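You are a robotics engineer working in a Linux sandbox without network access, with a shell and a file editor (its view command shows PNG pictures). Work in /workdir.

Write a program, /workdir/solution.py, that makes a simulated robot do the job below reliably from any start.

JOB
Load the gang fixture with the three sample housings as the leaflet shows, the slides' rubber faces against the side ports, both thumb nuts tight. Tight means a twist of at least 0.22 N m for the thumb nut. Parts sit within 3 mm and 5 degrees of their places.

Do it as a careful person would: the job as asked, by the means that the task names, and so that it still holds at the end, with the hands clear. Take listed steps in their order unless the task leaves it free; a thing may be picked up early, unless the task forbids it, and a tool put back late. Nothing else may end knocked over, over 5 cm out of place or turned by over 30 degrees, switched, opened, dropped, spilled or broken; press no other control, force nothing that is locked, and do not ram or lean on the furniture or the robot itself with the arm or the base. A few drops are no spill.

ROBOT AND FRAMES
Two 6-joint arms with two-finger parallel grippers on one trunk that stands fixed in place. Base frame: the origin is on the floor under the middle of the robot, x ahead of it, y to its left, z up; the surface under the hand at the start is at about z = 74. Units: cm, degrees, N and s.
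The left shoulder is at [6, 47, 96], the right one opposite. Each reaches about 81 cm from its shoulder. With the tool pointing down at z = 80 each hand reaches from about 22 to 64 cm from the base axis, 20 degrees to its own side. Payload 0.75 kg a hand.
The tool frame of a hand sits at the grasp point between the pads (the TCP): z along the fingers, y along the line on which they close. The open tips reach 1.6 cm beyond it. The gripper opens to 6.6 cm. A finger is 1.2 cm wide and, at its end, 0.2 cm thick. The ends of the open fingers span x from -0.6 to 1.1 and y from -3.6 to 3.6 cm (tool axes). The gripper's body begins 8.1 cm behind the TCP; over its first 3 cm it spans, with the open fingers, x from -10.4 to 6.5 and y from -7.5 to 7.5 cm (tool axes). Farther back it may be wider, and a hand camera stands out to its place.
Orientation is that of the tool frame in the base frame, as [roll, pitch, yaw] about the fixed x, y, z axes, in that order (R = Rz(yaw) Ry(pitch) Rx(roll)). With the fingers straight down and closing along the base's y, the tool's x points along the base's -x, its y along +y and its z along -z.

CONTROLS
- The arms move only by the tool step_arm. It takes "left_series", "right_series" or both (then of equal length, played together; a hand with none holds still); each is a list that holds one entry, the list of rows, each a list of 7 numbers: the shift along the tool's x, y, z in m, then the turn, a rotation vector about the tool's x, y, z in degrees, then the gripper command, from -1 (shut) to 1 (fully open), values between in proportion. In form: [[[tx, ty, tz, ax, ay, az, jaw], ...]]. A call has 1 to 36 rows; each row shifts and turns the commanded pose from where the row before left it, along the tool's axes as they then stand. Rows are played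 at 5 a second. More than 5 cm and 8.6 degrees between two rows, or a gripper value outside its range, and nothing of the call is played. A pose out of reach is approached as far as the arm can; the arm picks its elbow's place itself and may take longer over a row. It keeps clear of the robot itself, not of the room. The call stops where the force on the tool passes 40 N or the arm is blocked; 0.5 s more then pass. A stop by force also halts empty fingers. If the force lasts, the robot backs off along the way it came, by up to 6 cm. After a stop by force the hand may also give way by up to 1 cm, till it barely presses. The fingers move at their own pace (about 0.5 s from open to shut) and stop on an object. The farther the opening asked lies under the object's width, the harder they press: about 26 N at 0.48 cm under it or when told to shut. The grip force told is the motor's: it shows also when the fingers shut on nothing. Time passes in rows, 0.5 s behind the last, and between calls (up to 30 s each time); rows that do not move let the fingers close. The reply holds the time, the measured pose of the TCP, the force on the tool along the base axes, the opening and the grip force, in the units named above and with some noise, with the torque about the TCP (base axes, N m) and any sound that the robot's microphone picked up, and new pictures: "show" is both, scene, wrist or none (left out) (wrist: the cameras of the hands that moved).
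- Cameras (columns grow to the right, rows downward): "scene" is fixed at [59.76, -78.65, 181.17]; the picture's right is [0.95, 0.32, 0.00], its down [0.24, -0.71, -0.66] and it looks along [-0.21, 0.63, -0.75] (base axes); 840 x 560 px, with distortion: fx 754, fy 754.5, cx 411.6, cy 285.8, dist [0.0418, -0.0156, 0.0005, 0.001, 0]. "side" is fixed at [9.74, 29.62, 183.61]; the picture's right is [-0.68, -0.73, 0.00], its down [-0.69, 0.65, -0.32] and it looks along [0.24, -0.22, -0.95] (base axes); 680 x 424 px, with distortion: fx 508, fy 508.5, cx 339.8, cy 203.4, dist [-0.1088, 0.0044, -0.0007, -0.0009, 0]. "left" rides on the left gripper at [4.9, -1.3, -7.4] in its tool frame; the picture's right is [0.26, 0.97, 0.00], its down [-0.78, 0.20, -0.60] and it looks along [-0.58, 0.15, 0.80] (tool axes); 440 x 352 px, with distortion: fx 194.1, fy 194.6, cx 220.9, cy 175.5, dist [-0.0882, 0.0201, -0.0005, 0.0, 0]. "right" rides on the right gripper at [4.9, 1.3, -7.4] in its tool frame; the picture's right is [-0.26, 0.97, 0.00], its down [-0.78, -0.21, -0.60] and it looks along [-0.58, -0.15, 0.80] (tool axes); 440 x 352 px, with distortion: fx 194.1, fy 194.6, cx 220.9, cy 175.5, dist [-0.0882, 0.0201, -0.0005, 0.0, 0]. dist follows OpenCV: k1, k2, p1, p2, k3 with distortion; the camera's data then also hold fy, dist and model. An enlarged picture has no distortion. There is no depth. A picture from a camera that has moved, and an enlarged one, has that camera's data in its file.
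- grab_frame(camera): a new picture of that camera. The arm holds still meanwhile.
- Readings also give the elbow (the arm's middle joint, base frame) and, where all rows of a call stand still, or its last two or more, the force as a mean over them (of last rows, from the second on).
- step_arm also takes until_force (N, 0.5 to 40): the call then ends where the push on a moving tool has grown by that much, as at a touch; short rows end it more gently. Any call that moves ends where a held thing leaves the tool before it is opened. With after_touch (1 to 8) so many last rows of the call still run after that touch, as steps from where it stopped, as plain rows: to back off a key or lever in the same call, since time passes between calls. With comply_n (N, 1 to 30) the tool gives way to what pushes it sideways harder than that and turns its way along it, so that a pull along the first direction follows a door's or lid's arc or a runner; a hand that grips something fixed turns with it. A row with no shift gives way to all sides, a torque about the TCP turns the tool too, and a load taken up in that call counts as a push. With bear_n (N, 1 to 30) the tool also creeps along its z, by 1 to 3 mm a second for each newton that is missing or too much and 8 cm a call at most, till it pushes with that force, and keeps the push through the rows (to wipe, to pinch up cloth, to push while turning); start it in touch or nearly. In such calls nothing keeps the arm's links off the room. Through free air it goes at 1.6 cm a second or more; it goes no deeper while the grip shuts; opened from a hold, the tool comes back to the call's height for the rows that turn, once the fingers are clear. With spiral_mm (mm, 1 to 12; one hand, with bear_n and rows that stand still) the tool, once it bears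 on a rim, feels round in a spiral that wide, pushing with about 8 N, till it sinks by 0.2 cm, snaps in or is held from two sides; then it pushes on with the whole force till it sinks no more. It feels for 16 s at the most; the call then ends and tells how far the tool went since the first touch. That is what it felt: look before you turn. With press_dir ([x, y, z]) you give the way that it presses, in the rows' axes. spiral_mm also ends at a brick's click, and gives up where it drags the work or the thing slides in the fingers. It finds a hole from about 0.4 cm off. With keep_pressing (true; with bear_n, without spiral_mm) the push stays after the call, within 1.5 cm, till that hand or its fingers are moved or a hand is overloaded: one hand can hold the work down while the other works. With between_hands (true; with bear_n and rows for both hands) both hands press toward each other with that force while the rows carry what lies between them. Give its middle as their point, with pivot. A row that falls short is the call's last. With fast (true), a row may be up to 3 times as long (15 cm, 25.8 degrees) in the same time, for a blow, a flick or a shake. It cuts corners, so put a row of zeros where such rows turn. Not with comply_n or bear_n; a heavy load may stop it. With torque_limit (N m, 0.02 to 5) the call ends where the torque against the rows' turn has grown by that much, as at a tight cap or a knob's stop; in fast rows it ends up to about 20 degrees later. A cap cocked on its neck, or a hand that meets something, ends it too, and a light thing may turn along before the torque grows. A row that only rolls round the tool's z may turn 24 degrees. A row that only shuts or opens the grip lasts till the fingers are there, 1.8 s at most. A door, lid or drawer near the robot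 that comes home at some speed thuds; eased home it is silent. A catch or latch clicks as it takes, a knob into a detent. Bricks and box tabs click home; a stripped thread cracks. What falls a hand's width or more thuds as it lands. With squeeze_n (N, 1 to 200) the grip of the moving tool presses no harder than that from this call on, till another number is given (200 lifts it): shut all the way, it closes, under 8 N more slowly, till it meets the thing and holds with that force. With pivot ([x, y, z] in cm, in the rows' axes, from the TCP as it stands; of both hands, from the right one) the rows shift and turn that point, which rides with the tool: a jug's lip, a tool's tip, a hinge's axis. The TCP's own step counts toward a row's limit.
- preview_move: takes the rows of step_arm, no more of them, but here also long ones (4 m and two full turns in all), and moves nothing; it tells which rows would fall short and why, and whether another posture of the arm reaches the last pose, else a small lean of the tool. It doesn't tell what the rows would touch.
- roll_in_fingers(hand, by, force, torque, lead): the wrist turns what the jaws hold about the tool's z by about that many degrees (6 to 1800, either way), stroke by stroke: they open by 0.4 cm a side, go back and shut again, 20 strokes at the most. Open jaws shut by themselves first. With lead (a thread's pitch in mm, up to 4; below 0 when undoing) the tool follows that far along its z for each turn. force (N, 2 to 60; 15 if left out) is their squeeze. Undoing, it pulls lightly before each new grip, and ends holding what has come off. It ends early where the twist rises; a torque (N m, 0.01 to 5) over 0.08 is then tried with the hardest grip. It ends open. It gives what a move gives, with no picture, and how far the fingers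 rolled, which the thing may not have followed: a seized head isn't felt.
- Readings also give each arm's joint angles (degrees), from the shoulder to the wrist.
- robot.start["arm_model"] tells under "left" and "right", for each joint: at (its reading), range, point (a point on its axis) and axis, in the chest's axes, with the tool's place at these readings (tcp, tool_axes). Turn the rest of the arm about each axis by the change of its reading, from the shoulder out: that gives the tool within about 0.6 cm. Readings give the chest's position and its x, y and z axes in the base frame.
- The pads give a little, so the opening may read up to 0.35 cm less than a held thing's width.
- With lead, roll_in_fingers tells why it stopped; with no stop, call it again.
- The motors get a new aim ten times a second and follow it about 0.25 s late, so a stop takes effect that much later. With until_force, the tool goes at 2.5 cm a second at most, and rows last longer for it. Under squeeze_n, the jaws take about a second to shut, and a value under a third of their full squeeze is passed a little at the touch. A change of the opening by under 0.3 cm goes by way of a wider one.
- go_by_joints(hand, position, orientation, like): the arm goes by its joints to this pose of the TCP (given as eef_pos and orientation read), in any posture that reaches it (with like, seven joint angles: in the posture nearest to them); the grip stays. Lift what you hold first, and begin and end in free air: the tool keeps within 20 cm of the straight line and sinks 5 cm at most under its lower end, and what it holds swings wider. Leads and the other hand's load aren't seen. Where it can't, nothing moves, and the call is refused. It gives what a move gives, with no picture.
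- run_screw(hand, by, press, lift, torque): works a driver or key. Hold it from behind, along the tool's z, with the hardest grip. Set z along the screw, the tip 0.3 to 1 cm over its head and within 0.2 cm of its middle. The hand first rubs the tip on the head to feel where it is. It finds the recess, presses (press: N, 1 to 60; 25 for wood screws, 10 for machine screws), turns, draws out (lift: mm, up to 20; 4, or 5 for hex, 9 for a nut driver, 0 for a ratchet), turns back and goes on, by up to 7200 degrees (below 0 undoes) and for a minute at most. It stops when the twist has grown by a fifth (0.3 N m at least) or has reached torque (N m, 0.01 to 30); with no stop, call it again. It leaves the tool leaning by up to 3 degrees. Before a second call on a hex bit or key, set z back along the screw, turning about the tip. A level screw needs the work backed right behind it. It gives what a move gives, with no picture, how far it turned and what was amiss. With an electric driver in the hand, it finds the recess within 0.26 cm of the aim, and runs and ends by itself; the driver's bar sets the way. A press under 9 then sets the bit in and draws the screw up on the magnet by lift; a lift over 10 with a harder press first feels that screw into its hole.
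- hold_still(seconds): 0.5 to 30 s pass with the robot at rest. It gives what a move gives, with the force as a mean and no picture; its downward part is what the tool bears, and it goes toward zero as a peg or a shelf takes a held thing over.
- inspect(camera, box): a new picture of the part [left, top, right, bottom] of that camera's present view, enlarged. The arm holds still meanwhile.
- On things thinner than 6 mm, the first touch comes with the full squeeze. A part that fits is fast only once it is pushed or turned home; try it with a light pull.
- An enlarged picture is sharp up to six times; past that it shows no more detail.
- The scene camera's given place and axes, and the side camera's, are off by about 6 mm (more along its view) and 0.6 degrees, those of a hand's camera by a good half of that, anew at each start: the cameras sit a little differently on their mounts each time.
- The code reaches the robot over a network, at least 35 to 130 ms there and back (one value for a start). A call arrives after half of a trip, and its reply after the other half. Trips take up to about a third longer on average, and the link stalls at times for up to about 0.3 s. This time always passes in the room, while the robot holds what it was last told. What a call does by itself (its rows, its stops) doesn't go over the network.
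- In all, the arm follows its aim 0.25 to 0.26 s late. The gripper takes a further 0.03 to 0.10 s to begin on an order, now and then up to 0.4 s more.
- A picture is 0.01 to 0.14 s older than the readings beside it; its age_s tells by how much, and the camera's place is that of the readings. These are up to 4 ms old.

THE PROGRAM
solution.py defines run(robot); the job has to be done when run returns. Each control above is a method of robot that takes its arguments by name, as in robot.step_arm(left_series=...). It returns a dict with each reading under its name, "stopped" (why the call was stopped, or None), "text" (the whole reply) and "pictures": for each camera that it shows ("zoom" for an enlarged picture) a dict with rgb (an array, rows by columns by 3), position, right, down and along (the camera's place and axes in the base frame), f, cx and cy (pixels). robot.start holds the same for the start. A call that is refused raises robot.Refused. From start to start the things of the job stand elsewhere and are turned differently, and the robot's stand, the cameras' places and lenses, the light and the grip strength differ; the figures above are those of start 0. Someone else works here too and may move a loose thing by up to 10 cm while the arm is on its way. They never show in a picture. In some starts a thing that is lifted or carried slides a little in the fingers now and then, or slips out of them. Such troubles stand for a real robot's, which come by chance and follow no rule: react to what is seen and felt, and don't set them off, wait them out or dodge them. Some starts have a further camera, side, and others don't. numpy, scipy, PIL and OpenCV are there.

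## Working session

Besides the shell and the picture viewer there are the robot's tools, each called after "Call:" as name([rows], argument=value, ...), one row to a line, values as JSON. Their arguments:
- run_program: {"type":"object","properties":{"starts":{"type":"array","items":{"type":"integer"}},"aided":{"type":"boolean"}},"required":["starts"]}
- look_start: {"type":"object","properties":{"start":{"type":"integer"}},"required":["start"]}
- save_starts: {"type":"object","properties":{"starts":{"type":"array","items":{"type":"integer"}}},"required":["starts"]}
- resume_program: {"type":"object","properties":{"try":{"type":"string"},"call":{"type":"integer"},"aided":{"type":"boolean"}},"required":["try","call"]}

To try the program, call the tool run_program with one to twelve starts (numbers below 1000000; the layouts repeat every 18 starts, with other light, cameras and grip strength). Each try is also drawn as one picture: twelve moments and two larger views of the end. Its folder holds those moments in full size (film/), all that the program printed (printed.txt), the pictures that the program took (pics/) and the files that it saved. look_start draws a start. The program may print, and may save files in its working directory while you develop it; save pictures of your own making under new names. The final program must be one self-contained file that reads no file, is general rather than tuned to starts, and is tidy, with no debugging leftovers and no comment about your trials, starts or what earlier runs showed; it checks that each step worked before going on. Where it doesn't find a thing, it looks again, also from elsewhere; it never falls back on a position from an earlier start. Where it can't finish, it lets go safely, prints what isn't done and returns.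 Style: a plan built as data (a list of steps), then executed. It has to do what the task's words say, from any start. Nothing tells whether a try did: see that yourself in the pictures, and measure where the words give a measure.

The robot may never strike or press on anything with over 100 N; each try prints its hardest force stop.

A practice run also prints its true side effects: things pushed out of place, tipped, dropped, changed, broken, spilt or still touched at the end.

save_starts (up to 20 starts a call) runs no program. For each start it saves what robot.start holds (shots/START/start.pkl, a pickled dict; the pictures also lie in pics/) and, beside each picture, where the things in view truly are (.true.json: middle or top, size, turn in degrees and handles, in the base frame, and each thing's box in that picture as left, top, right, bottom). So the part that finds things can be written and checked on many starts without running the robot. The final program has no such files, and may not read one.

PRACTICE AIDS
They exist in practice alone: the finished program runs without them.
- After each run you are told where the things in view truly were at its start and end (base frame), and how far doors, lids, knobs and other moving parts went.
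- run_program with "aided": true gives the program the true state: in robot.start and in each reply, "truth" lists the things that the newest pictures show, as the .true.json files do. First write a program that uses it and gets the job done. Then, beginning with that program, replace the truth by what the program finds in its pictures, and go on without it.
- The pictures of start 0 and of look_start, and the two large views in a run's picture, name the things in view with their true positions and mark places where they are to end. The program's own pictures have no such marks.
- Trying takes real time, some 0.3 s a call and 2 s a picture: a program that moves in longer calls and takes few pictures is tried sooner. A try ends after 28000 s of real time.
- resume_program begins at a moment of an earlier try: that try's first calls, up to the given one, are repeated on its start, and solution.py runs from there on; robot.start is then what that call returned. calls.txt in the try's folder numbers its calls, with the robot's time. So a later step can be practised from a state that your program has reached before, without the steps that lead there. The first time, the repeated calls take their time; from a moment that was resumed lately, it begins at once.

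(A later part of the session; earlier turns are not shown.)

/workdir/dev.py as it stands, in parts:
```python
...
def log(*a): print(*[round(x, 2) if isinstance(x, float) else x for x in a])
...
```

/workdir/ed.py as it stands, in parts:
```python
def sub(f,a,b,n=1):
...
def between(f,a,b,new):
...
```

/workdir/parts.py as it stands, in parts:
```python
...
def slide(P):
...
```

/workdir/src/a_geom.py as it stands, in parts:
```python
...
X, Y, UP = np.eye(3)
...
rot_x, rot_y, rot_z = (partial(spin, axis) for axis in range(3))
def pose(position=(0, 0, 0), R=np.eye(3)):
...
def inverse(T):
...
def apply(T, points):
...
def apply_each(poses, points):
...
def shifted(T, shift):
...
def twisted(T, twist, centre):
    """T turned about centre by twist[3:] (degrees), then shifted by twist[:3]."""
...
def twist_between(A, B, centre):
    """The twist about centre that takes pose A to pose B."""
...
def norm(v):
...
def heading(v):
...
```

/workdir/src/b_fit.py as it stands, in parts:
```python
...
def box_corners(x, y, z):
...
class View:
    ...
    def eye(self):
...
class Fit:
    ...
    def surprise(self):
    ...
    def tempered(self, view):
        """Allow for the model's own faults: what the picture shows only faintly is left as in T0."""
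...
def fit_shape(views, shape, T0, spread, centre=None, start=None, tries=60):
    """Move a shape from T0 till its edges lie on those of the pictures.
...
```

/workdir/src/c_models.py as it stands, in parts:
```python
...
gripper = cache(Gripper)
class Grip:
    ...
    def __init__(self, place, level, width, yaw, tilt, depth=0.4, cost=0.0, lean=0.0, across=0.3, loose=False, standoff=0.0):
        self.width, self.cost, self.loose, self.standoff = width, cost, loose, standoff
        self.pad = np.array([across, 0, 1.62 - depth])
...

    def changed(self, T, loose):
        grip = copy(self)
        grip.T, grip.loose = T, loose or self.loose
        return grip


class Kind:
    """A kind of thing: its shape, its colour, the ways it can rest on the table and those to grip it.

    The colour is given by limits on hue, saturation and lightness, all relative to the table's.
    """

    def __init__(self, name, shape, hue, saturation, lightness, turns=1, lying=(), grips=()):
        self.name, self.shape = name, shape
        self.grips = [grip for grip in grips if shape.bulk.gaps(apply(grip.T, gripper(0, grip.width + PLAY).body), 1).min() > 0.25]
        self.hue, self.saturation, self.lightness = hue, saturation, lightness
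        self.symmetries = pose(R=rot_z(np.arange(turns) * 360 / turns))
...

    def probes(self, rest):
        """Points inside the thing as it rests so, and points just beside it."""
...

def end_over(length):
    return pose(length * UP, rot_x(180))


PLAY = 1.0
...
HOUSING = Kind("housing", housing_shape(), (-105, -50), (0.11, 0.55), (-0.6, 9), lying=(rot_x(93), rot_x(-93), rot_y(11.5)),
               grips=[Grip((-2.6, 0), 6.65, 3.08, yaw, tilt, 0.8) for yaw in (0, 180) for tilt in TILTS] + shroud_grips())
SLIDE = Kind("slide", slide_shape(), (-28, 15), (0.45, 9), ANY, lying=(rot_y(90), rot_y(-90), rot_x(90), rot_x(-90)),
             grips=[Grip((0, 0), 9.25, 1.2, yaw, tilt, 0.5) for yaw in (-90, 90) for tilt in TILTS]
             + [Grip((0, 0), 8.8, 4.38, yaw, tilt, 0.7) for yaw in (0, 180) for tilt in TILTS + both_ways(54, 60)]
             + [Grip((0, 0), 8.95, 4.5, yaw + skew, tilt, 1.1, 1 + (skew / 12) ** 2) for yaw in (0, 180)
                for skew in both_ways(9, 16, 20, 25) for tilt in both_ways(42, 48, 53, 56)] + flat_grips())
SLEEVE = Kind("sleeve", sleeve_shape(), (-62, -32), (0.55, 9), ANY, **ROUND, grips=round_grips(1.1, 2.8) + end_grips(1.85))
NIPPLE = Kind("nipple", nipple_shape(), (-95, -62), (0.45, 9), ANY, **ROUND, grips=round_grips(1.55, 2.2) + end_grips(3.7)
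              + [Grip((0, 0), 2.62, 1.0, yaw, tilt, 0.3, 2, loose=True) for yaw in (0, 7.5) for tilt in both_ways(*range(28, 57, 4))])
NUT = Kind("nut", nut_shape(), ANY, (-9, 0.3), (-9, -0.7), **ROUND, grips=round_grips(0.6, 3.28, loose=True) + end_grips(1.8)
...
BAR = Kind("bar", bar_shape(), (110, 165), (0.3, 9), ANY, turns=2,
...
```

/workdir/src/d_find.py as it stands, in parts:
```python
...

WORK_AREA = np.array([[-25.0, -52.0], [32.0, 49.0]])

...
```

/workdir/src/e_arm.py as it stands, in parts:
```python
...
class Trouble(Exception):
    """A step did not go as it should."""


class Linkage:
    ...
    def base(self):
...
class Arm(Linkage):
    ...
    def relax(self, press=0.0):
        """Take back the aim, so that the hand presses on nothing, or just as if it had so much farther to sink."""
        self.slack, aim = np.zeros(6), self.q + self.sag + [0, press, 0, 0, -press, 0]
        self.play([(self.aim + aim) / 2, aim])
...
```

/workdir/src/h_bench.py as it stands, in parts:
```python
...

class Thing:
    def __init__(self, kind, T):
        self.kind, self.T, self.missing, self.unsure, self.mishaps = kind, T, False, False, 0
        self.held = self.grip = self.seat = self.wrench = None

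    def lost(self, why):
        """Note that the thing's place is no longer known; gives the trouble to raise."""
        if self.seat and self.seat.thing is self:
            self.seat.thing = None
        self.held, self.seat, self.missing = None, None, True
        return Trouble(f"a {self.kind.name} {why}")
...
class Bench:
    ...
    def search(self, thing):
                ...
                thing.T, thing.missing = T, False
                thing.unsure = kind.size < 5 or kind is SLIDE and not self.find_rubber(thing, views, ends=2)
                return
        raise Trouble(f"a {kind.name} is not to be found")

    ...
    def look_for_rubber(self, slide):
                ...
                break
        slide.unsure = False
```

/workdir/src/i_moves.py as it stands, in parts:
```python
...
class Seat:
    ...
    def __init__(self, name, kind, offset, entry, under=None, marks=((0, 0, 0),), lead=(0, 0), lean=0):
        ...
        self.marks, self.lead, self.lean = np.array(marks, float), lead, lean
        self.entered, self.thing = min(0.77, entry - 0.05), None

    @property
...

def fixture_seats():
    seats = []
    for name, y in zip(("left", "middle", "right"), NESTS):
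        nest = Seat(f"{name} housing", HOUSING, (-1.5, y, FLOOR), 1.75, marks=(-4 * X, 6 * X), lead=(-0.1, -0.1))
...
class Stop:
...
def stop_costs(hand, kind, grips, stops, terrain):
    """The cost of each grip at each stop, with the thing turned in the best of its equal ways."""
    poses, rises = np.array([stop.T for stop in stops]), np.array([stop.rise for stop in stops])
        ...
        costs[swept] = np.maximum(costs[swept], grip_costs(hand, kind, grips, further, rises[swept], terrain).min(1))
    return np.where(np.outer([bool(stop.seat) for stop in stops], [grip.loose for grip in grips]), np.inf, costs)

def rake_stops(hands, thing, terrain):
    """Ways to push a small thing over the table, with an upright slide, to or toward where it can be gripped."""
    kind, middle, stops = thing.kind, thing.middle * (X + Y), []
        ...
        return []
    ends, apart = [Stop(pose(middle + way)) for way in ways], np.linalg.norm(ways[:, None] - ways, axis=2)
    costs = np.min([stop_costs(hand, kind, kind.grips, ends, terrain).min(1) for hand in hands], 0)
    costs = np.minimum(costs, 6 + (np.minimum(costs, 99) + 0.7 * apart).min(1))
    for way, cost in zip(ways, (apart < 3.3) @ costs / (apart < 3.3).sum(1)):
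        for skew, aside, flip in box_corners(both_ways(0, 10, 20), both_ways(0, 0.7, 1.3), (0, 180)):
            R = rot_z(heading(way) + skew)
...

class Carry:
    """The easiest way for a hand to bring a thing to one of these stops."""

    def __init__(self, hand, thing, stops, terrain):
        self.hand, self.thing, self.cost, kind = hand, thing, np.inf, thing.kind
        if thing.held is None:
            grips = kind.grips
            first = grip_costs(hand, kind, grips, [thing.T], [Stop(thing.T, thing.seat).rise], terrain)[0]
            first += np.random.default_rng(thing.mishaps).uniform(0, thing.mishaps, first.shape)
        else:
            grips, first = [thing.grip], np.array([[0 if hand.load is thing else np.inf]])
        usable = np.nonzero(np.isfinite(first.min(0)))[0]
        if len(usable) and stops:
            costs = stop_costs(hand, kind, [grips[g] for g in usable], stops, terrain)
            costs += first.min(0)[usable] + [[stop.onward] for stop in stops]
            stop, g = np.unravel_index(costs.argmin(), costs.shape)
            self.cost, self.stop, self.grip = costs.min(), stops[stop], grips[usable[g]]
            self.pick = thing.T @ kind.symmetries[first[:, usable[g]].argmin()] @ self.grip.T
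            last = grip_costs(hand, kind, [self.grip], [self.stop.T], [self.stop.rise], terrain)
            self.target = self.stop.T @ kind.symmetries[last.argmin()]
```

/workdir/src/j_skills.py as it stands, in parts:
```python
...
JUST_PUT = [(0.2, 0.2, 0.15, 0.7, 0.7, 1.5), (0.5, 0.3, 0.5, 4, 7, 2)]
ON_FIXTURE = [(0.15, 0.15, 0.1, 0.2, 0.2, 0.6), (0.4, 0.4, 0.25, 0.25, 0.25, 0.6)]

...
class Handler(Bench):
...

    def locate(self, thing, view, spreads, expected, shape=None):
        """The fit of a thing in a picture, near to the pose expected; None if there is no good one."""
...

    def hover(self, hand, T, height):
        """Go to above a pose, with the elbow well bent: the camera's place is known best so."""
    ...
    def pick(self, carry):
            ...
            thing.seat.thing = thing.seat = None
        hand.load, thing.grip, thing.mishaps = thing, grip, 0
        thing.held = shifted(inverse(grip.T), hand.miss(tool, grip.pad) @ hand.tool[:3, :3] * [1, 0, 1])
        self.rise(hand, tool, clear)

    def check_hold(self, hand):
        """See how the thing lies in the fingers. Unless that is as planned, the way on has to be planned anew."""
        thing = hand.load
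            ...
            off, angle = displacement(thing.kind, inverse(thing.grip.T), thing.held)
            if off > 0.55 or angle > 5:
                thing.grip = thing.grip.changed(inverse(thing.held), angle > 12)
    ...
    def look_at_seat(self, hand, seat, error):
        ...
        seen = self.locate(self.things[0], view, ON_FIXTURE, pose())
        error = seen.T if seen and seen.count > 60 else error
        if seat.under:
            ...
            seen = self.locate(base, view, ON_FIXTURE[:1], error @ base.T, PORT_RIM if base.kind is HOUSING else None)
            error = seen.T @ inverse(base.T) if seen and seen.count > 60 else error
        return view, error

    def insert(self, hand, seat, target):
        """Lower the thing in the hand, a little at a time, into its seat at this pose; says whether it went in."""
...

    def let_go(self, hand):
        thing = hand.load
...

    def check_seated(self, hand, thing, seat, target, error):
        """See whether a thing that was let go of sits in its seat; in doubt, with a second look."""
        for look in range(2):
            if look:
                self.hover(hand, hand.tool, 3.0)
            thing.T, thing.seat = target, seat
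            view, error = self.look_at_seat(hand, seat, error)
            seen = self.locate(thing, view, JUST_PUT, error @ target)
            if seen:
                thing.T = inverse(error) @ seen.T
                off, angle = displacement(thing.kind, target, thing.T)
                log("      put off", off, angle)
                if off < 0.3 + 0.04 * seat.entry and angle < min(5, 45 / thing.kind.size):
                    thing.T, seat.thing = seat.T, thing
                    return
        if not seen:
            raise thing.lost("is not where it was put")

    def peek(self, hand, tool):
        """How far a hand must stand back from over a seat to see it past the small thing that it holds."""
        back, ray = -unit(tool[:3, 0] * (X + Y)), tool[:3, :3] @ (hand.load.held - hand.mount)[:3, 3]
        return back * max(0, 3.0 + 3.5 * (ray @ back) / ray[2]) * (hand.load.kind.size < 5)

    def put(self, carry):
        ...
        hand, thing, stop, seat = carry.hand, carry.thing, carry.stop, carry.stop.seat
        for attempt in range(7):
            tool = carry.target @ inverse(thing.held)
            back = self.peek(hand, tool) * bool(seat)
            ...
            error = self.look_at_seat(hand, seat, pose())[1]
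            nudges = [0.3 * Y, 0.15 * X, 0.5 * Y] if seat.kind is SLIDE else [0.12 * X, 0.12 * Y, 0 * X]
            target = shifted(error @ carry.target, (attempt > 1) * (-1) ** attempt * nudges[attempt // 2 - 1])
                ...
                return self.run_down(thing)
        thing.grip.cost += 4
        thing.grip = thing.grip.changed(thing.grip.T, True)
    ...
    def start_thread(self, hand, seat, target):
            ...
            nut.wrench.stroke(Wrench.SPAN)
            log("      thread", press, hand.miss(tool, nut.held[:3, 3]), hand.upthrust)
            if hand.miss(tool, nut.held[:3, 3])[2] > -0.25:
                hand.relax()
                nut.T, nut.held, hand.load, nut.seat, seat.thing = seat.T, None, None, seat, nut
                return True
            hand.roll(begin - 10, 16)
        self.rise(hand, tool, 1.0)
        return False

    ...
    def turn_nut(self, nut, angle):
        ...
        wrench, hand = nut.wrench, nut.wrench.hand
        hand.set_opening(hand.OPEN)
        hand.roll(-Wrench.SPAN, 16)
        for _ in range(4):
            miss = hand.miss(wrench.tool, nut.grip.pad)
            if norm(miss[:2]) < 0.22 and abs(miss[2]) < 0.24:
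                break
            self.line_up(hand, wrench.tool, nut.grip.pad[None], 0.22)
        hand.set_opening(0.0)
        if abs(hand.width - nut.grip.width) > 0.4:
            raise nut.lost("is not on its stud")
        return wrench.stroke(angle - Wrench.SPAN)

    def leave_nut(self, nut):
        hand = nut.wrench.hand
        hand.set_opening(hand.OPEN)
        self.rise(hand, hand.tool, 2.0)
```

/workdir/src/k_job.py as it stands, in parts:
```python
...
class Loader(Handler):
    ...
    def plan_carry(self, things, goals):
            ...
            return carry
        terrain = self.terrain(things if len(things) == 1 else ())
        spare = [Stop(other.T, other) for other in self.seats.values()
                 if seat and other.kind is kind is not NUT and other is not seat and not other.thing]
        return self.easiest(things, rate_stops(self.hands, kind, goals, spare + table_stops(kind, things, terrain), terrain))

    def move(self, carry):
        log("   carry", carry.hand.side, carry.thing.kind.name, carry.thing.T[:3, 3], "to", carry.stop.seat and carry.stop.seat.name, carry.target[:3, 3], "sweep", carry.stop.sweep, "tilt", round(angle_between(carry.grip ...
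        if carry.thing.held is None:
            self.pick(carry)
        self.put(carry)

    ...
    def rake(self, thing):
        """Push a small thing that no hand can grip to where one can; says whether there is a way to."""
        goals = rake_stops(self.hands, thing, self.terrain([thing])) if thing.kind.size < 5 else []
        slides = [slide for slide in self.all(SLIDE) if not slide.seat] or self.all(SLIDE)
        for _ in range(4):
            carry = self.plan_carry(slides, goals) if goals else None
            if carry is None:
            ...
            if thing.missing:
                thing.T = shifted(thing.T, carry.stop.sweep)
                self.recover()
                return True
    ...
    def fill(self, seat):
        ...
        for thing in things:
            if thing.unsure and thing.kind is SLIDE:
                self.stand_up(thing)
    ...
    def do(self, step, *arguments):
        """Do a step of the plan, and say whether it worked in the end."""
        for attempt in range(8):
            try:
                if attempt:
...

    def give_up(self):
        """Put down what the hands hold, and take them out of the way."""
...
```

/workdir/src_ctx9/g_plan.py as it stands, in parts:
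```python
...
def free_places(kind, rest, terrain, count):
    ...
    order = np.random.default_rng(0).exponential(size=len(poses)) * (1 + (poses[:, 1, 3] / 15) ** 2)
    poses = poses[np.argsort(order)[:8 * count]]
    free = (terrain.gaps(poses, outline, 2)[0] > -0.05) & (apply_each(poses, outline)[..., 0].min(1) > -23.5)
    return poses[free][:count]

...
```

```bash
cd /workdir && cp -r src src_ctx11 && cat ed.py && cat > e1.py <<'E'
from ed import *
# ---- odd grips
between('c_models.py','    def changed(self, T, loose):','class Kind:','''    def changed(self, T, loose):
        grip = copy(self)
        grip.T, grip.loose, grip.settled = T, loose or self.loose, grip
        return grip

    def askew(self, angles):
        """This grip, taken with the tool turned a little; the thing falls into line with the pads as they shut."""
        settled = self.changed(self.T @ twisted(pose(), np.r_[0, 0, 0, angles * Y], self.pad), True)
        grip = self.changed(settled.T @ twisted(pose(), np.r_[0, 0, 0, angles * (X + UP)], self.pad), True)
        grip.settled, grip.cost = settled, self.cost + 6 + norm(angles) / 3
        return grip


''')
sub('c_models.py','''self.width, self.cost, self.loose, self.standoff = width, cost, loose, standoff''','''self.width, self.cost, self.loose, self.standoff, self.settled = width, cost, loose, standoff, self''')
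sub('c_models.py','''        self.grips = [grip for grip in grips if shape.bulk.gaps(apply(grip.T, gripper(0, grip.width + PLAY).body), 1).min() > 0.25]
''','''        self.grips = list(filter(self.admits, grips))
''')
sub('c_models.py','''    def probes(self, rest):''','''    def admits(self, grip):
        return self.shape.bulk.gaps(apply(grip.T, gripper(0, grip.width + PLAY).body), 1).min() > 0.25

    @cached_property
    def odd_grips(self):
        """Many more grips, for where none of the usual ones has room."""
        random = np.random.default_rng(0)
        grips = [self.grips[k % len(self.grips)].askew(random.uniform(-1, 1, 3) * [9, 7, 14]) for k in range(1200)]
        return list(filter(self.admits, grips))

    def probes(self, rest):''')
sub('c_models.py','''def end_over(length):
    return pose(length * UP, rot_x(180))
''','''def end_over(length):
    return pose(length * UP, rot_x(180))
''')
between('i_moves.py','class Carry:','@@END','''class Carry:
    """The easiest way for a hand to bring a thing to one of these stops."""

    def __init__(self, hand, thing, stops, terrain):
        self.hand, self.thing, self.cost, kind = hand, thing, np.inf, thing.kind
        if thing.held is None:
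            costs = partial(grip_costs, hand, kind, poses=[thing.T], rises=[Stop(thing.T, thing.seat).rise], terrain=terrain)
            grips, first = kind.grips, costs(kind.grips)[0]
            if np.isinf(first).all() and thing.mishaps < 3 and not thing.seat:
                grips, first = kind.odd_grips, costs(kind.odd_grips)[0]
            first += np.random.default_rng(thing.mishaps).uniform(0, thing.mishaps, first.shape)
        else:
            grips, first = [thing.grip], np.array([[0 if hand.load is thing else np.inf]])
        usable = [g for g in np.argsort(first.min(0))[:len(kind.grips)] if np.isfinite(first[:, g]).any()]
        if usable and stops:
            costs = stop_costs(hand, kind, [grips[g].settled for g in usable], stops, terrain)
            costs += first.min(0)[usable] + [[stop.onward] for stop in stops]
            stop, g = np.unravel_index(costs.argmin(), costs.shape)
            self.cost, self.stop, self.grip = costs.min(), stops[stop], grips[usable[g]]
            self.pick = thing.T @ kind.symmetries[first[:, usable[g]].argmin()] @ self.grip.T
            last = grip_costs(hand, kind, [self.grip.settled], [self.stop.T], [self.stop.rise], terrain)
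            self.target = self.stop.T @ kind.symmetries[last.argmin()]
''') if False else None
s=open('src/i_moves.py').read(); s=s[:s.index('class Carry:')]+'''class Carry:
    """The easiest way for a hand to bring a thing to one of these stops."""

    def __init__(self, hand, thing, stops, terrain):
        self.hand, self.thing, self.cost, kind = hand, thing, np.inf, thing.kind
        if thing.held is None:
            costs = partial(grip_costs, hand, kind, poses=[thing.T], rises=[Stop(thing.T, thing.seat).rise], terrain=terrain)
            grips, first = kind.grips, costs(kind.grips)[0]
            if np.isinf(first).all() and thing.mishaps < 3 and not thing.seat:
                grips, first = kind.odd_grips, costs(kind.odd_grips)[0]
            first += np.random.default_rng(thing.mishaps).uniform(0, thing.mishaps, first.shape)
        else:
            grips, first = [thing.grip], np.array([[0 if hand.load is thing else np.inf]])
        usable = [g for g in np.argsort(first.min(0))[:len(kind.grips)] if np.isfinite(first[:, g]).any()]
        if usable and stops:
            costs = stop_costs(hand, kind, [grips[g].settled for g in usable], stops, terrain)
            costs += first.min(0)[usable] + [[stop.onward] for stop in stops]
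            stop, g = np.unravel_index(costs.argmin(), costs.shape)
            self.cost, self.stop, self.grip = costs.min(), stops[stop], grips[usable[g]]
            self.pick = thing.T @ kind.symmetries[first[:, usable[g]].argmin()] @ self.grip.T
            last = grip_costs(hand, kind, [self.grip.settled], [self.stop.T], [self.stop.rise], terrain)
            self.target = self.stop.T @ kind.symmetries[last.argmin()]
'''; open('src/i_moves.py','w').write(s)
# ---- edge risk, places
sub('i_moves.py','''    return np.where(np.outer([bool(stop.seat) for stop in stops], [grip.loose for grip in grips]), np.inf, costs)''',
'''    topple = 4 * abs(poses[:, 0, 0]) * (kind is SLIDE)
    costs += 0.25 * np.maximum(TABLE_EDGE + 8 + topple - (poses @ np.r_[kind.shape.middle, 1])[:, 0], 0)[:, None]
    return np.where(np.outer([bool(stop.seat) for stop in stops], [grip.loose for grip in grips]), np.inf, costs)''')
sub('i_moves.py','''"""The cost of each grip at each stop, with the thing turned in the best of its equal ways."""''','''"""The cost of each grip at each stop, with the thing turned in the best of its equal ways; the table's edge adds to it."""''')
sub('d_find.py','WORK_AREA = np.array([[-25.0, -52.0], [32.0, 49.0]])','TABLE_EDGE = -25.0\nWORK_AREA = np.array([[TABLE_EDGE, -52], [32, 49]])')
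sub('g_plan.py','''    poses = poses[np.argsort(order)[:8 * count]]
    free = (terrain.gaps(poses, outline, 2)[0] > -0.05) & (apply_each(poses, outline)[..., 0].min(1) > -23.5)
''','''    poses = poses[np.argsort(order)[:30 * count]]
    free = (terrain.gaps(poses, outline, 2)[0] > -0.05) & (apply_each(poses, outline)[..., 0].min(1) > TABLE_EDGE + 1.5)
''')
# ---- rake
sub('i_moves.py','''    ends, apart = [Stop(pose(middle + way)) for way in ways], np.linalg.norm(ways[:, None] - ways, axis=2)
    costs = np.min([stop_costs(hand, kind, kind.grips, ends, terrain).min(1) for hand in hands], 0)
    costs = np.minimum(costs, 6 + (np.minimum(costs, 99) + 0.7 * apart).min(1))
    for way, cost in zip(ways, (apart < 3.3) @ costs / (apart < 3.3).sum(1)):
''','''    rest, apart, outcomes = kind.rests[1] if kind is NIPPLE else shifted(thing.T, -middle), np.linalg.norm(ways[:, None] - ways, axis=2), []
    for yaw in (0,) if kind.size < 5 and rest[2, 2] ** 2 > 0.9 else (0, 60, 120):
        ends = [Stop(T) for T in pose(middle + ways, rot_z(yaw)) @ rest]
        costs = np.min([stop_costs(hand, kind, kind.grips, ends, terrain).min(1) for hand in hands], 0)
        outcomes.append(np.minimum(costs, 6 + (np.minimum(costs, 99) + 0.7 * apart).min(1)))
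    for way, cost in zip(ways, (apart < 3.3) @ np.mean(outcomes, 0) / (apart < 3.3).sum(1)):
''')
sub('i_moves.py','"""Ways to push a small thing over the table,','"""Ways to push a thing over the table,')
sub('k_job.py','''        """Push a small thing that no hand can grip to where one can; says whether there is a way to."""
        goals = rake_stops(self.hands, thing, self.terrain([thing])) if thing.kind.size < 5 else []
        slides = [slide for slide in self.all(SLIDE) if not slide.seat] or self.all(SLIDE)
''','''        """Push a thing that no hand can grip to where one can; says whether there is a way to."""
        goals = rake_stops(self.hands, thing, self.terrain([thing])) if thing.kind.size < 12 else []
        slides = [slide for slide in self.all(SLIDE) if slide is not thing and slide.T[2, 2] > 0.9]
        slides = [slide for slide in slides if not slide.seat] or slides
''')
sub('k_job.py','carry = self.plan_carry(slides, goals) if goals else None','carry = self.plan_carry(slides, goals) if goals and slides else None')
sub('k_job.py','''                thing.T = shifted(thing.T, carry.stop.sweep)
''','''                thing.T, thing.mishaps = shifted(thing.T, carry.stop.sweep), 0
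''')
sub('k_job.py','''        terrain = self.terrain(things if len(things) == 1 else ())
        spare = [Stop(other.T, other) for other in self.seats.values()
                 if seat and other.kind is kind is not NUT and other is not seat and not other.thing]
        return self.easiest(things, rate_stops(self.hands, kind, goals, spare + table_stops(kind, things, terrain), terrain))
''','''        spare = [Stop(other.T, other) for other in self.seats.values()
                 if seat and other.kind is kind is not NUT and other is not seat and not other.thing]
        for group in [things] + [[thing] for thing in things if len(things) > 1]:
            terrain = self.terrain(group if len(group) == 1 else ())
            carry = self.easiest(group, rate_stops(self.hands, kind, goals, spare + table_stops(kind, group, terrain), terrain))
            if carry:
                return carry
        return None
''')
# ---- surety
sub('h_bench.py','''class Thing:
    def __init__(self, kind, T):
        self.kind, self.T, self.missing, self.unsure, self.mishaps = kind, T, False, False, 0
        self.held = self.grip = self.seat = self.wrench = None
''','''class Thing:
    """A thing on the bench. Its surety is the evidence so far that it does not lie the other way round."""

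    SURE = 0.3

    def __init__(self, kind, T):
        self.kind, self.T, self.missing, self.mishaps = kind, T, False, 0
        self.surety = self.SURE if kind.size > 5 else 0.1 * (T[2, 2] > 0.9)
        self.held = self.grip = self.seat = self.wrench = None
''')
sub('h_bench.py','''                thing.unsure = kind.size < 5 or kind is SLIDE and not self.find_rubber(thing, views, ends=2)
''','''                thing.surety = Thing.SURE * (self.find_rubber(thing, views, ends=2) if kind is SLIDE else kind.size > 5)
''')
sub('h_bench.py','        slide.unsure = False','        slide.surety = Thing.SURE')
sub('k_job.py','if thing.unsure and thing.kind is SLIDE:','if thing.kind is SLIDE and thing.surety < Thing.SURE:')
between('j_skills.py','    def locate(self','    def hover(self','''    def right_way_round(self, thing, view, expected):
        """The pose expected of a small thing or, if the pictures so far speak against that, the one turned end over end."""
        shape = thing.kind.shape
        poses = expected, expected @ end_over(2 * shape.middle[2])
        this, other = (fit_shape([view], shape, T, [0.3, 0.3, 0.3, 3, 3, 3], tries=100).share for T in poses)
        log("      ends", thing.surety, this, other)
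        evidence = thing.surety + (this - other) * (max(this, other) > 0.5)
        thing.surety = abs(evidence)
        return poses[int(evidence < 0)]

    def locate(self, thing, view, spreads, expected, shape=None):
        """The fit of a thing in a picture, near to the pose expected; None if there is no good one."""
        centre, axes, hunt, sure = view.focus, np.eye(6), hunt_shape, 0.73
        self.expose([view], [thing])
        if thing.kind.size < 5 and thing.surety < Thing.SURE:
            expected = self.right_way_round(thing, view, expected)
        if thing.held is not None:
            tool = view.hand.tool
            centre, axes, hunt = apply(tool, thing.grip.pad), np.kron(np.eye(2), tool[:3, :3]), partial(swing_shape, axis=tool[:3, 1])
            sure += thing.kind is SLIDE
        near, *far = [axes * np.square(deviations) @ axes.T for deviations in spreads]
        task = [view], shape or thing.kind.shape, expected
        fit = fit_shape(*task, near, centre, tries=100).tempered(view)
        log("      look", view.number, thing.kind.name, 0, twist_between(expected, fit.T, centre), fit.share, int(fit.count), float(fit.surprise()))
        if far and (fit.share < sure or fit.surprise() > 10):
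            other = hunt(*task, *far, centre).tempered(view)
            log("      look", view.number, thing.kind.name, 1, twist_between(expected, other.T, centre), other.share, int(other.count), float(other.surprise()))
            if other.merit > fit.merit + (max(0.08 * fit.count, 14) if fit.surprise() < 10 else -0.04 * fit.count):
                fit = other
        view.fitted = thing.kind.name, expected, fit.T, view.blockers
        if len(thing.kind.symmetries) > 2:
            fit.T = fit.T @ pose(R=rot_z(-heading((inverse(expected) @ fit.T)[:, 0])))
        return fit if fit.share > 0.45 and fit.count > 20 else None

    def confirm(self, hand, thing):
        """See exactly where a thing lies."""
        seen = self.locate(thing, self.close_up(hand, thing.corners), ON_TABLE, thing.T)
        if not seen:
            raise thing.lost("is not where it was")
        turned, thing.T = seen.T[:3, 2] @ thing.T[:3, 2] < 0, seen.T
        if turned:
            raise Trouble(f"a {thing.kind.name} lies the other way round")

''')
sub('j_skills.py','''        hand.load, thing.grip, thing.mishaps = thing, grip, 0
        thing.held = shifted(inverse(grip.T), ''','''        hand.load, thing.grip, thing.mishaps = thing, grip.settled, 0
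        thing.held = shifted(inverse(thing.grip.T), ''')
sub('j_skills.py','''    def check_hold(self, hand):
        """See how the thing lies in the fingers. Unless that is as planned, the way on has to be planned anew."""''','''    def check_hold(self, hand, leeway=1.0):
        """See how the thing lies in the fingers. Unless that is about as planned, the way on has to be planned anew."""''')
sub('j_skills.py','if off > 0.55 or angle > 5:','if off > 0.55 * leeway or angle > 5 * leeway:')
sub('j_skills.py','''        error = seen.T if seen and seen.count > 60 else error''','''        error = seen.T if seen and seen.count > 45 else error''')
sub('j_skills.py','''inverse(base.T) if seen and seen.count > 60 else error''','''inverse(base.T) if seen and seen.count > 45 else error''')
between('j_skills.py','    def insert(self','    def let_go(self','''    def lower(self, hand, seat, tool, tip):
        """Lower the hand toward this pose, a little at a time, as far as it goes; gives the height that is left."""
        height, step, unloaded = -hand.miss(tool, tip)[2], 0.9, hand.upthrust
        while height > 0.1 and step < 1.8:
            level, last = seat.way(tool, height), height
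            if norm(hand.miss(level, tip)) > 0.17 and step < 1 and not (seat.lean and height < 3.2):
                hand.glide(level, tip, 0.6, free=False)
                log("      trim", hand.miss(tool, tip))
            hand.glide(seat.way(tool, max(height, 0.5) - step), tip, 0.6, free=height > 5.5)
            height = -hand.miss(tool, tip)[2]
            log("      insert", step, hand.miss(tool, tip), hand.reply[hand.side + "_contact_force"])
            step = 0.9 if height < last - 0.2 else step + 0.4
            if hand.upthrust > unloaded + 4.5 and (step > 1 or height < seat.entered):
                break
        return height

    def insert(self, hand, seat, target):
        """Lower the thing in the hand into its seat at this pose; gives the height at which it stuck, if any.

        A slide that sticks at its last and narrowest slot is lifted a little and tried with other turns.
        """
        thing = hand.load
        tool, marks = target @ inverse(thing.held), apply(thing.held, seat.marks)
        tip = marks.mean(0)
        if norm(hand.miss(tool, tip)[:2]) > 0.6:
            hand.glide(above(hand, tool, seat.entry + 2.9), tip, 1.5)
        self.line_up(hand, seat.way(tool, seat.entry + 0.35), marks, 0.1 + 0.05 * (len(marks) > 1))
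        height = self.lower(hand, seat, tool, tip)
        for lean, yaw in ((0.7, 1.7), (1.4, -1.7), (2.1, 3.4), (2.8, -3.4)):
            if seat.lean and seat.entered < height < 3.2:
                log("      peck", lean, yaw)
                turned = twisted(tool, np.r_[0, 0, 0, 0, -lean, yaw], apply(target, seat.entry * UP))
                hand.glide(seat.way(turned, 3.3), tip, 0.6, free=False)
                height = self.lower(hand, seat, turned, tip)
        if height <= seat.entered:
            return None
        hand.relax()
        self.rise(hand, tool, seat.entry + 0.7)
        return height

''')
between('j_skills.py','    def check_seated(self','    def peek(self','''    def check_seated(self, hand, thing, seat, target, error):
        """See whether a thing that was let go of sits in its seat; in doubt, with a second look."""
        hand.set_opening(hand.OPEN)
        for look in range(2):
            if look:
                self.hover(hand, hand.tool, 3.0)
            thing.T, thing.seat = target, seat
            view, error = self.look_at_seat(hand, seat, error)
            if thing.kind is SLIDE:
                view = self.close_up(hand, apply(target, box_corners((-1, 1), (-2.5, 2.5), (7, 13.5))))
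            seen = self.locate(thing, view, IN_SLOT if thing.kind is SLIDE else JUST_PUT, error @ target)
            if seen:
                thing.T = inverse(error) @ seen.T
                off, angle = displacement(thing.kind, target, thing.T)
                log("      put off", off, angle)
                if off < 0.3 + 0.05 * seat.entry and angle < min(5, 45 / thing.kind.size):
                    thing.T, thing.surety, seat.thing = seat.T, Thing.SURE, thing
                    return
        if not seen:
            raise thing.lost("is not where it was put")

''')
sub('j_skills.py','ON_FIXTURE = ','IN_SLOT = [(0.2, 0.2, 0.2, 0.5, 0.6, 1), (0.3, 0.3, 1.5, 0.8, 1.5, 1)]\nON_FIXTURE = ')
sub('j_skills.py','''        for attempt in range(7):
            tool = carry.target''','''        nudge = np.zeros(3)
        for attempt in range(7):
            tool = carry.target''')
between('j_skills.py','            nudges = [0.3 * Y','        thing.grip.cost += 4','''            target = shifted(error @ carry.target, nudge)
            height = self.insert(hand, seat, target)
            if height:
                nudge = seat.next_nudge(nudge, height, attempt)
            elif seat.kind is not NUT:
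                if seat.kind is SLIDE:
                    self.check_hold(hand, 2.5)
                self.let_go(hand)
                return self.check_seated(hand, thing, seat, carry.target, error)
            elif self.start_thread(hand, seat, target):
                return self.run_down(thing)
''')
sub('i_moves.py','''        self.entered, self.thing = min(0.77, entry - 0.05), None
''','''        self.entered, self.thing = 1.9 if kind is SLIDE else min(0.77, entry - 0.05), None
''')
sub('i_moves.py','''

def fixture_seats():''','''
    def next_nudge(self, nudge, height, attempt):
        """How far to aim off after a thing has stuck. A slide's height tells on what: side port, back wall or guides."""
        if self.kind is not SLIDE:
            return 0.12 * np.array([0 * X, X, -X, Y, -Y, 0 * X, 0 * X])[attempt]
        if height > 4.8:
            return nudge + 0.22 * np.sign(height - 6.9) * X
        return nudge * X + Y * (height > 3.2) * (-nudge[1] if nudge[1] > 0 else 0.25 - nudge[1])


def fixture_seats():''')
# ---- nuts
sub('e_arm.py','self.q + self.sag + [0, press, 0, 0, -press, 0]','self.q + self.sag + [0, press, 0, 0, 0, 0]')
sub('j_skills.py','''            log("      thread", press, hand.miss(tool, nut.held[:3, 3]), hand.upthrust)
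            if hand.miss(tool, nut.held[:3, 3])[2] > -0.25:
''','''            miss = hand.miss(tool, nut.held[:3, 3])
            log("      thread", press, miss, hand.upthrust)
            if norm(miss[:2]) > 0.42:
                break
            if miss[2] > -0.2:
''')
sub('j_skills.py','''            hand.roll(begin - 10, 16)
        self.rise(hand, tool, 1.0)''','''            hand.roll(begin - 10, 16)
        hand.relax()
        self.rise(hand, tool, 1.0)''')
between('j_skills.py','        hand.set_opening(hand.OPEN)\n        hand.roll(-Wrench.SPAN, 16)','    def leave_nut','''        hand.set_opening(hand.OPEN)
        hand.roll(-Wrench.SPAN, 16)
        for change in (0, -0.3, -0.3, 0.9):
            wrench.tool = shifted(wrench.tool, change * UP)
            tool = shifted(wrench.tool, -0.035 * min(wrench.turns, 7) * UP)
            for _ in range(4):
                miss = hand.miss(tool, nut.grip.pad)
                if norm(miss[:2]) < 0.22 and abs(miss[2]) < 0.24:
                    break
                self.line_up(hand, tool, nut.grip.pad[None], 0.22)
            hand.set_opening(0.0)
            if abs(hand.width - nut.grip.width) < 0.4:
                return wrench.stroke(angle - Wrench.SPAN)
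            log("      nut width", hand.width, miss)
            hand.set_opening(hand.OPEN)
        raise nut.lost("is not on its stud")

''')
# ---- patience
sub('e_arm.py','''    """A step did not go as it should."""
''','''    """A step did not go as it should. The weight tells how much that speaks against trying again."""

    def __init__(self, text, weight=1):
        super().__init__(text)
        self.weight = weight
''')
sub('h_bench.py','raise Trouble(f"a {kind.name} is not to be found")','raise Trouble(f"a {kind.name} is not to be found", 5)')
between('k_job.py','        for attempt in range(8):\n            try:','    def give_up','''        troubles = 0
        while troubles < 11:
            try:
                if troubles:
                    self.recover()
                step(self, *arguments)
                return True
            except (Trouble, self.robot.Refused) as trouble:
                print(f"{step.__name__}: {trouble}")
                troubles += getattr(trouble, "weight", 1)
        return False

''')
E
python3 e1.py && python3 -c "
from dev import *
t=time.time()
for k in (HOUSING,SLIDE,SLEEVE,NIPPLE,NUT,BAR): print(k,len(k.grips),len(k.odd_grips),round(time.time()-t,1))" && grep -n "unsure" src/*.py x11.py
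```

```text
def sub(f,a,b,n=1):
    p='/workdir/src/'+f if '/' not in f else f; s=open(p).read()
    assert s.count(a)>=1,(f,a[:60],'missing')
    assert n!=1 or s.count(a)==1,(f,a[:60],'not unique')
    open(p,'w').write(s.replace(a,b))
def between(f,a,b,new):
    p='/workdir/src/'+f; s=open(p).read(); i=s.index(a); j=s.index(b,i+1) if b else len(s)
    open(p,'w').write(s[:i]+new+s[j:])
housing 57 1188 0.5
slide 252 1200 0.8
sleeve 31 1200 1.2
nipple 63 1200 1.7
nut 40 1200 2.5
bar 107 1150 3.4
```

```bash
cd /workdir && ls && wc -l src/*
```

```text
build.sh
dev.py
e1.py
ed.py
finger.py
fixmodel.py
housing.py
housing2.py
housing3.py
hv.py
ins.py
lg.sh
mont.py
parts.py
pics
resume.sh
runs
shots
show.py
solution.py
src
src_ctx11
src_ctx6
src_ctx7
src_ctx9
start0
t1.py
t10.py
t11.py
t12.py
t13.py
t14.py
t15.py
t16.py
t17.py
t18.py
t19.py
t2.py
t20.py
t21.py
t22.py
t23.py
t24.py
t25.py
t26.py
t27.py
t28.py
t3.py
t30.py
t31.py
t32.py
t33.py
t34.py
t35.py
t36.py
t37.py
t38.py
t39.py
t4.py
t40.py
t41.py
t42.py
t43.py
t44.py
t45.py
t46.py
t47.py
t48.py
t49.py
t5.py
t50.py
t51.py
t52.py
t53.py
t54.py
t55.py
t56.py
t6.py
t7.py
t8.py
t9.py
tab.py
tmp
vis.py
x1.py
x10.py
x11.py
x12.py
x13.py
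x14.py
x15.py
x16.py
x2.py
x3.py
x4.py
x5.py
x6.py
x7.py
x8.py
x9.py
xlib.py
xlog.py
   122 src/a_geom.py
   339 src/b_fit.py
   286 src/c_models.py
   133 src/d_find.py
   215 src/e_arm.py
    79 src/f_hand.py
    94 src/g_plan.py
   230 src/h_bench.py
   139 src/i_moves.py
   359 src/j_skills.py
   226 src/k_job.py
  2222 total
```

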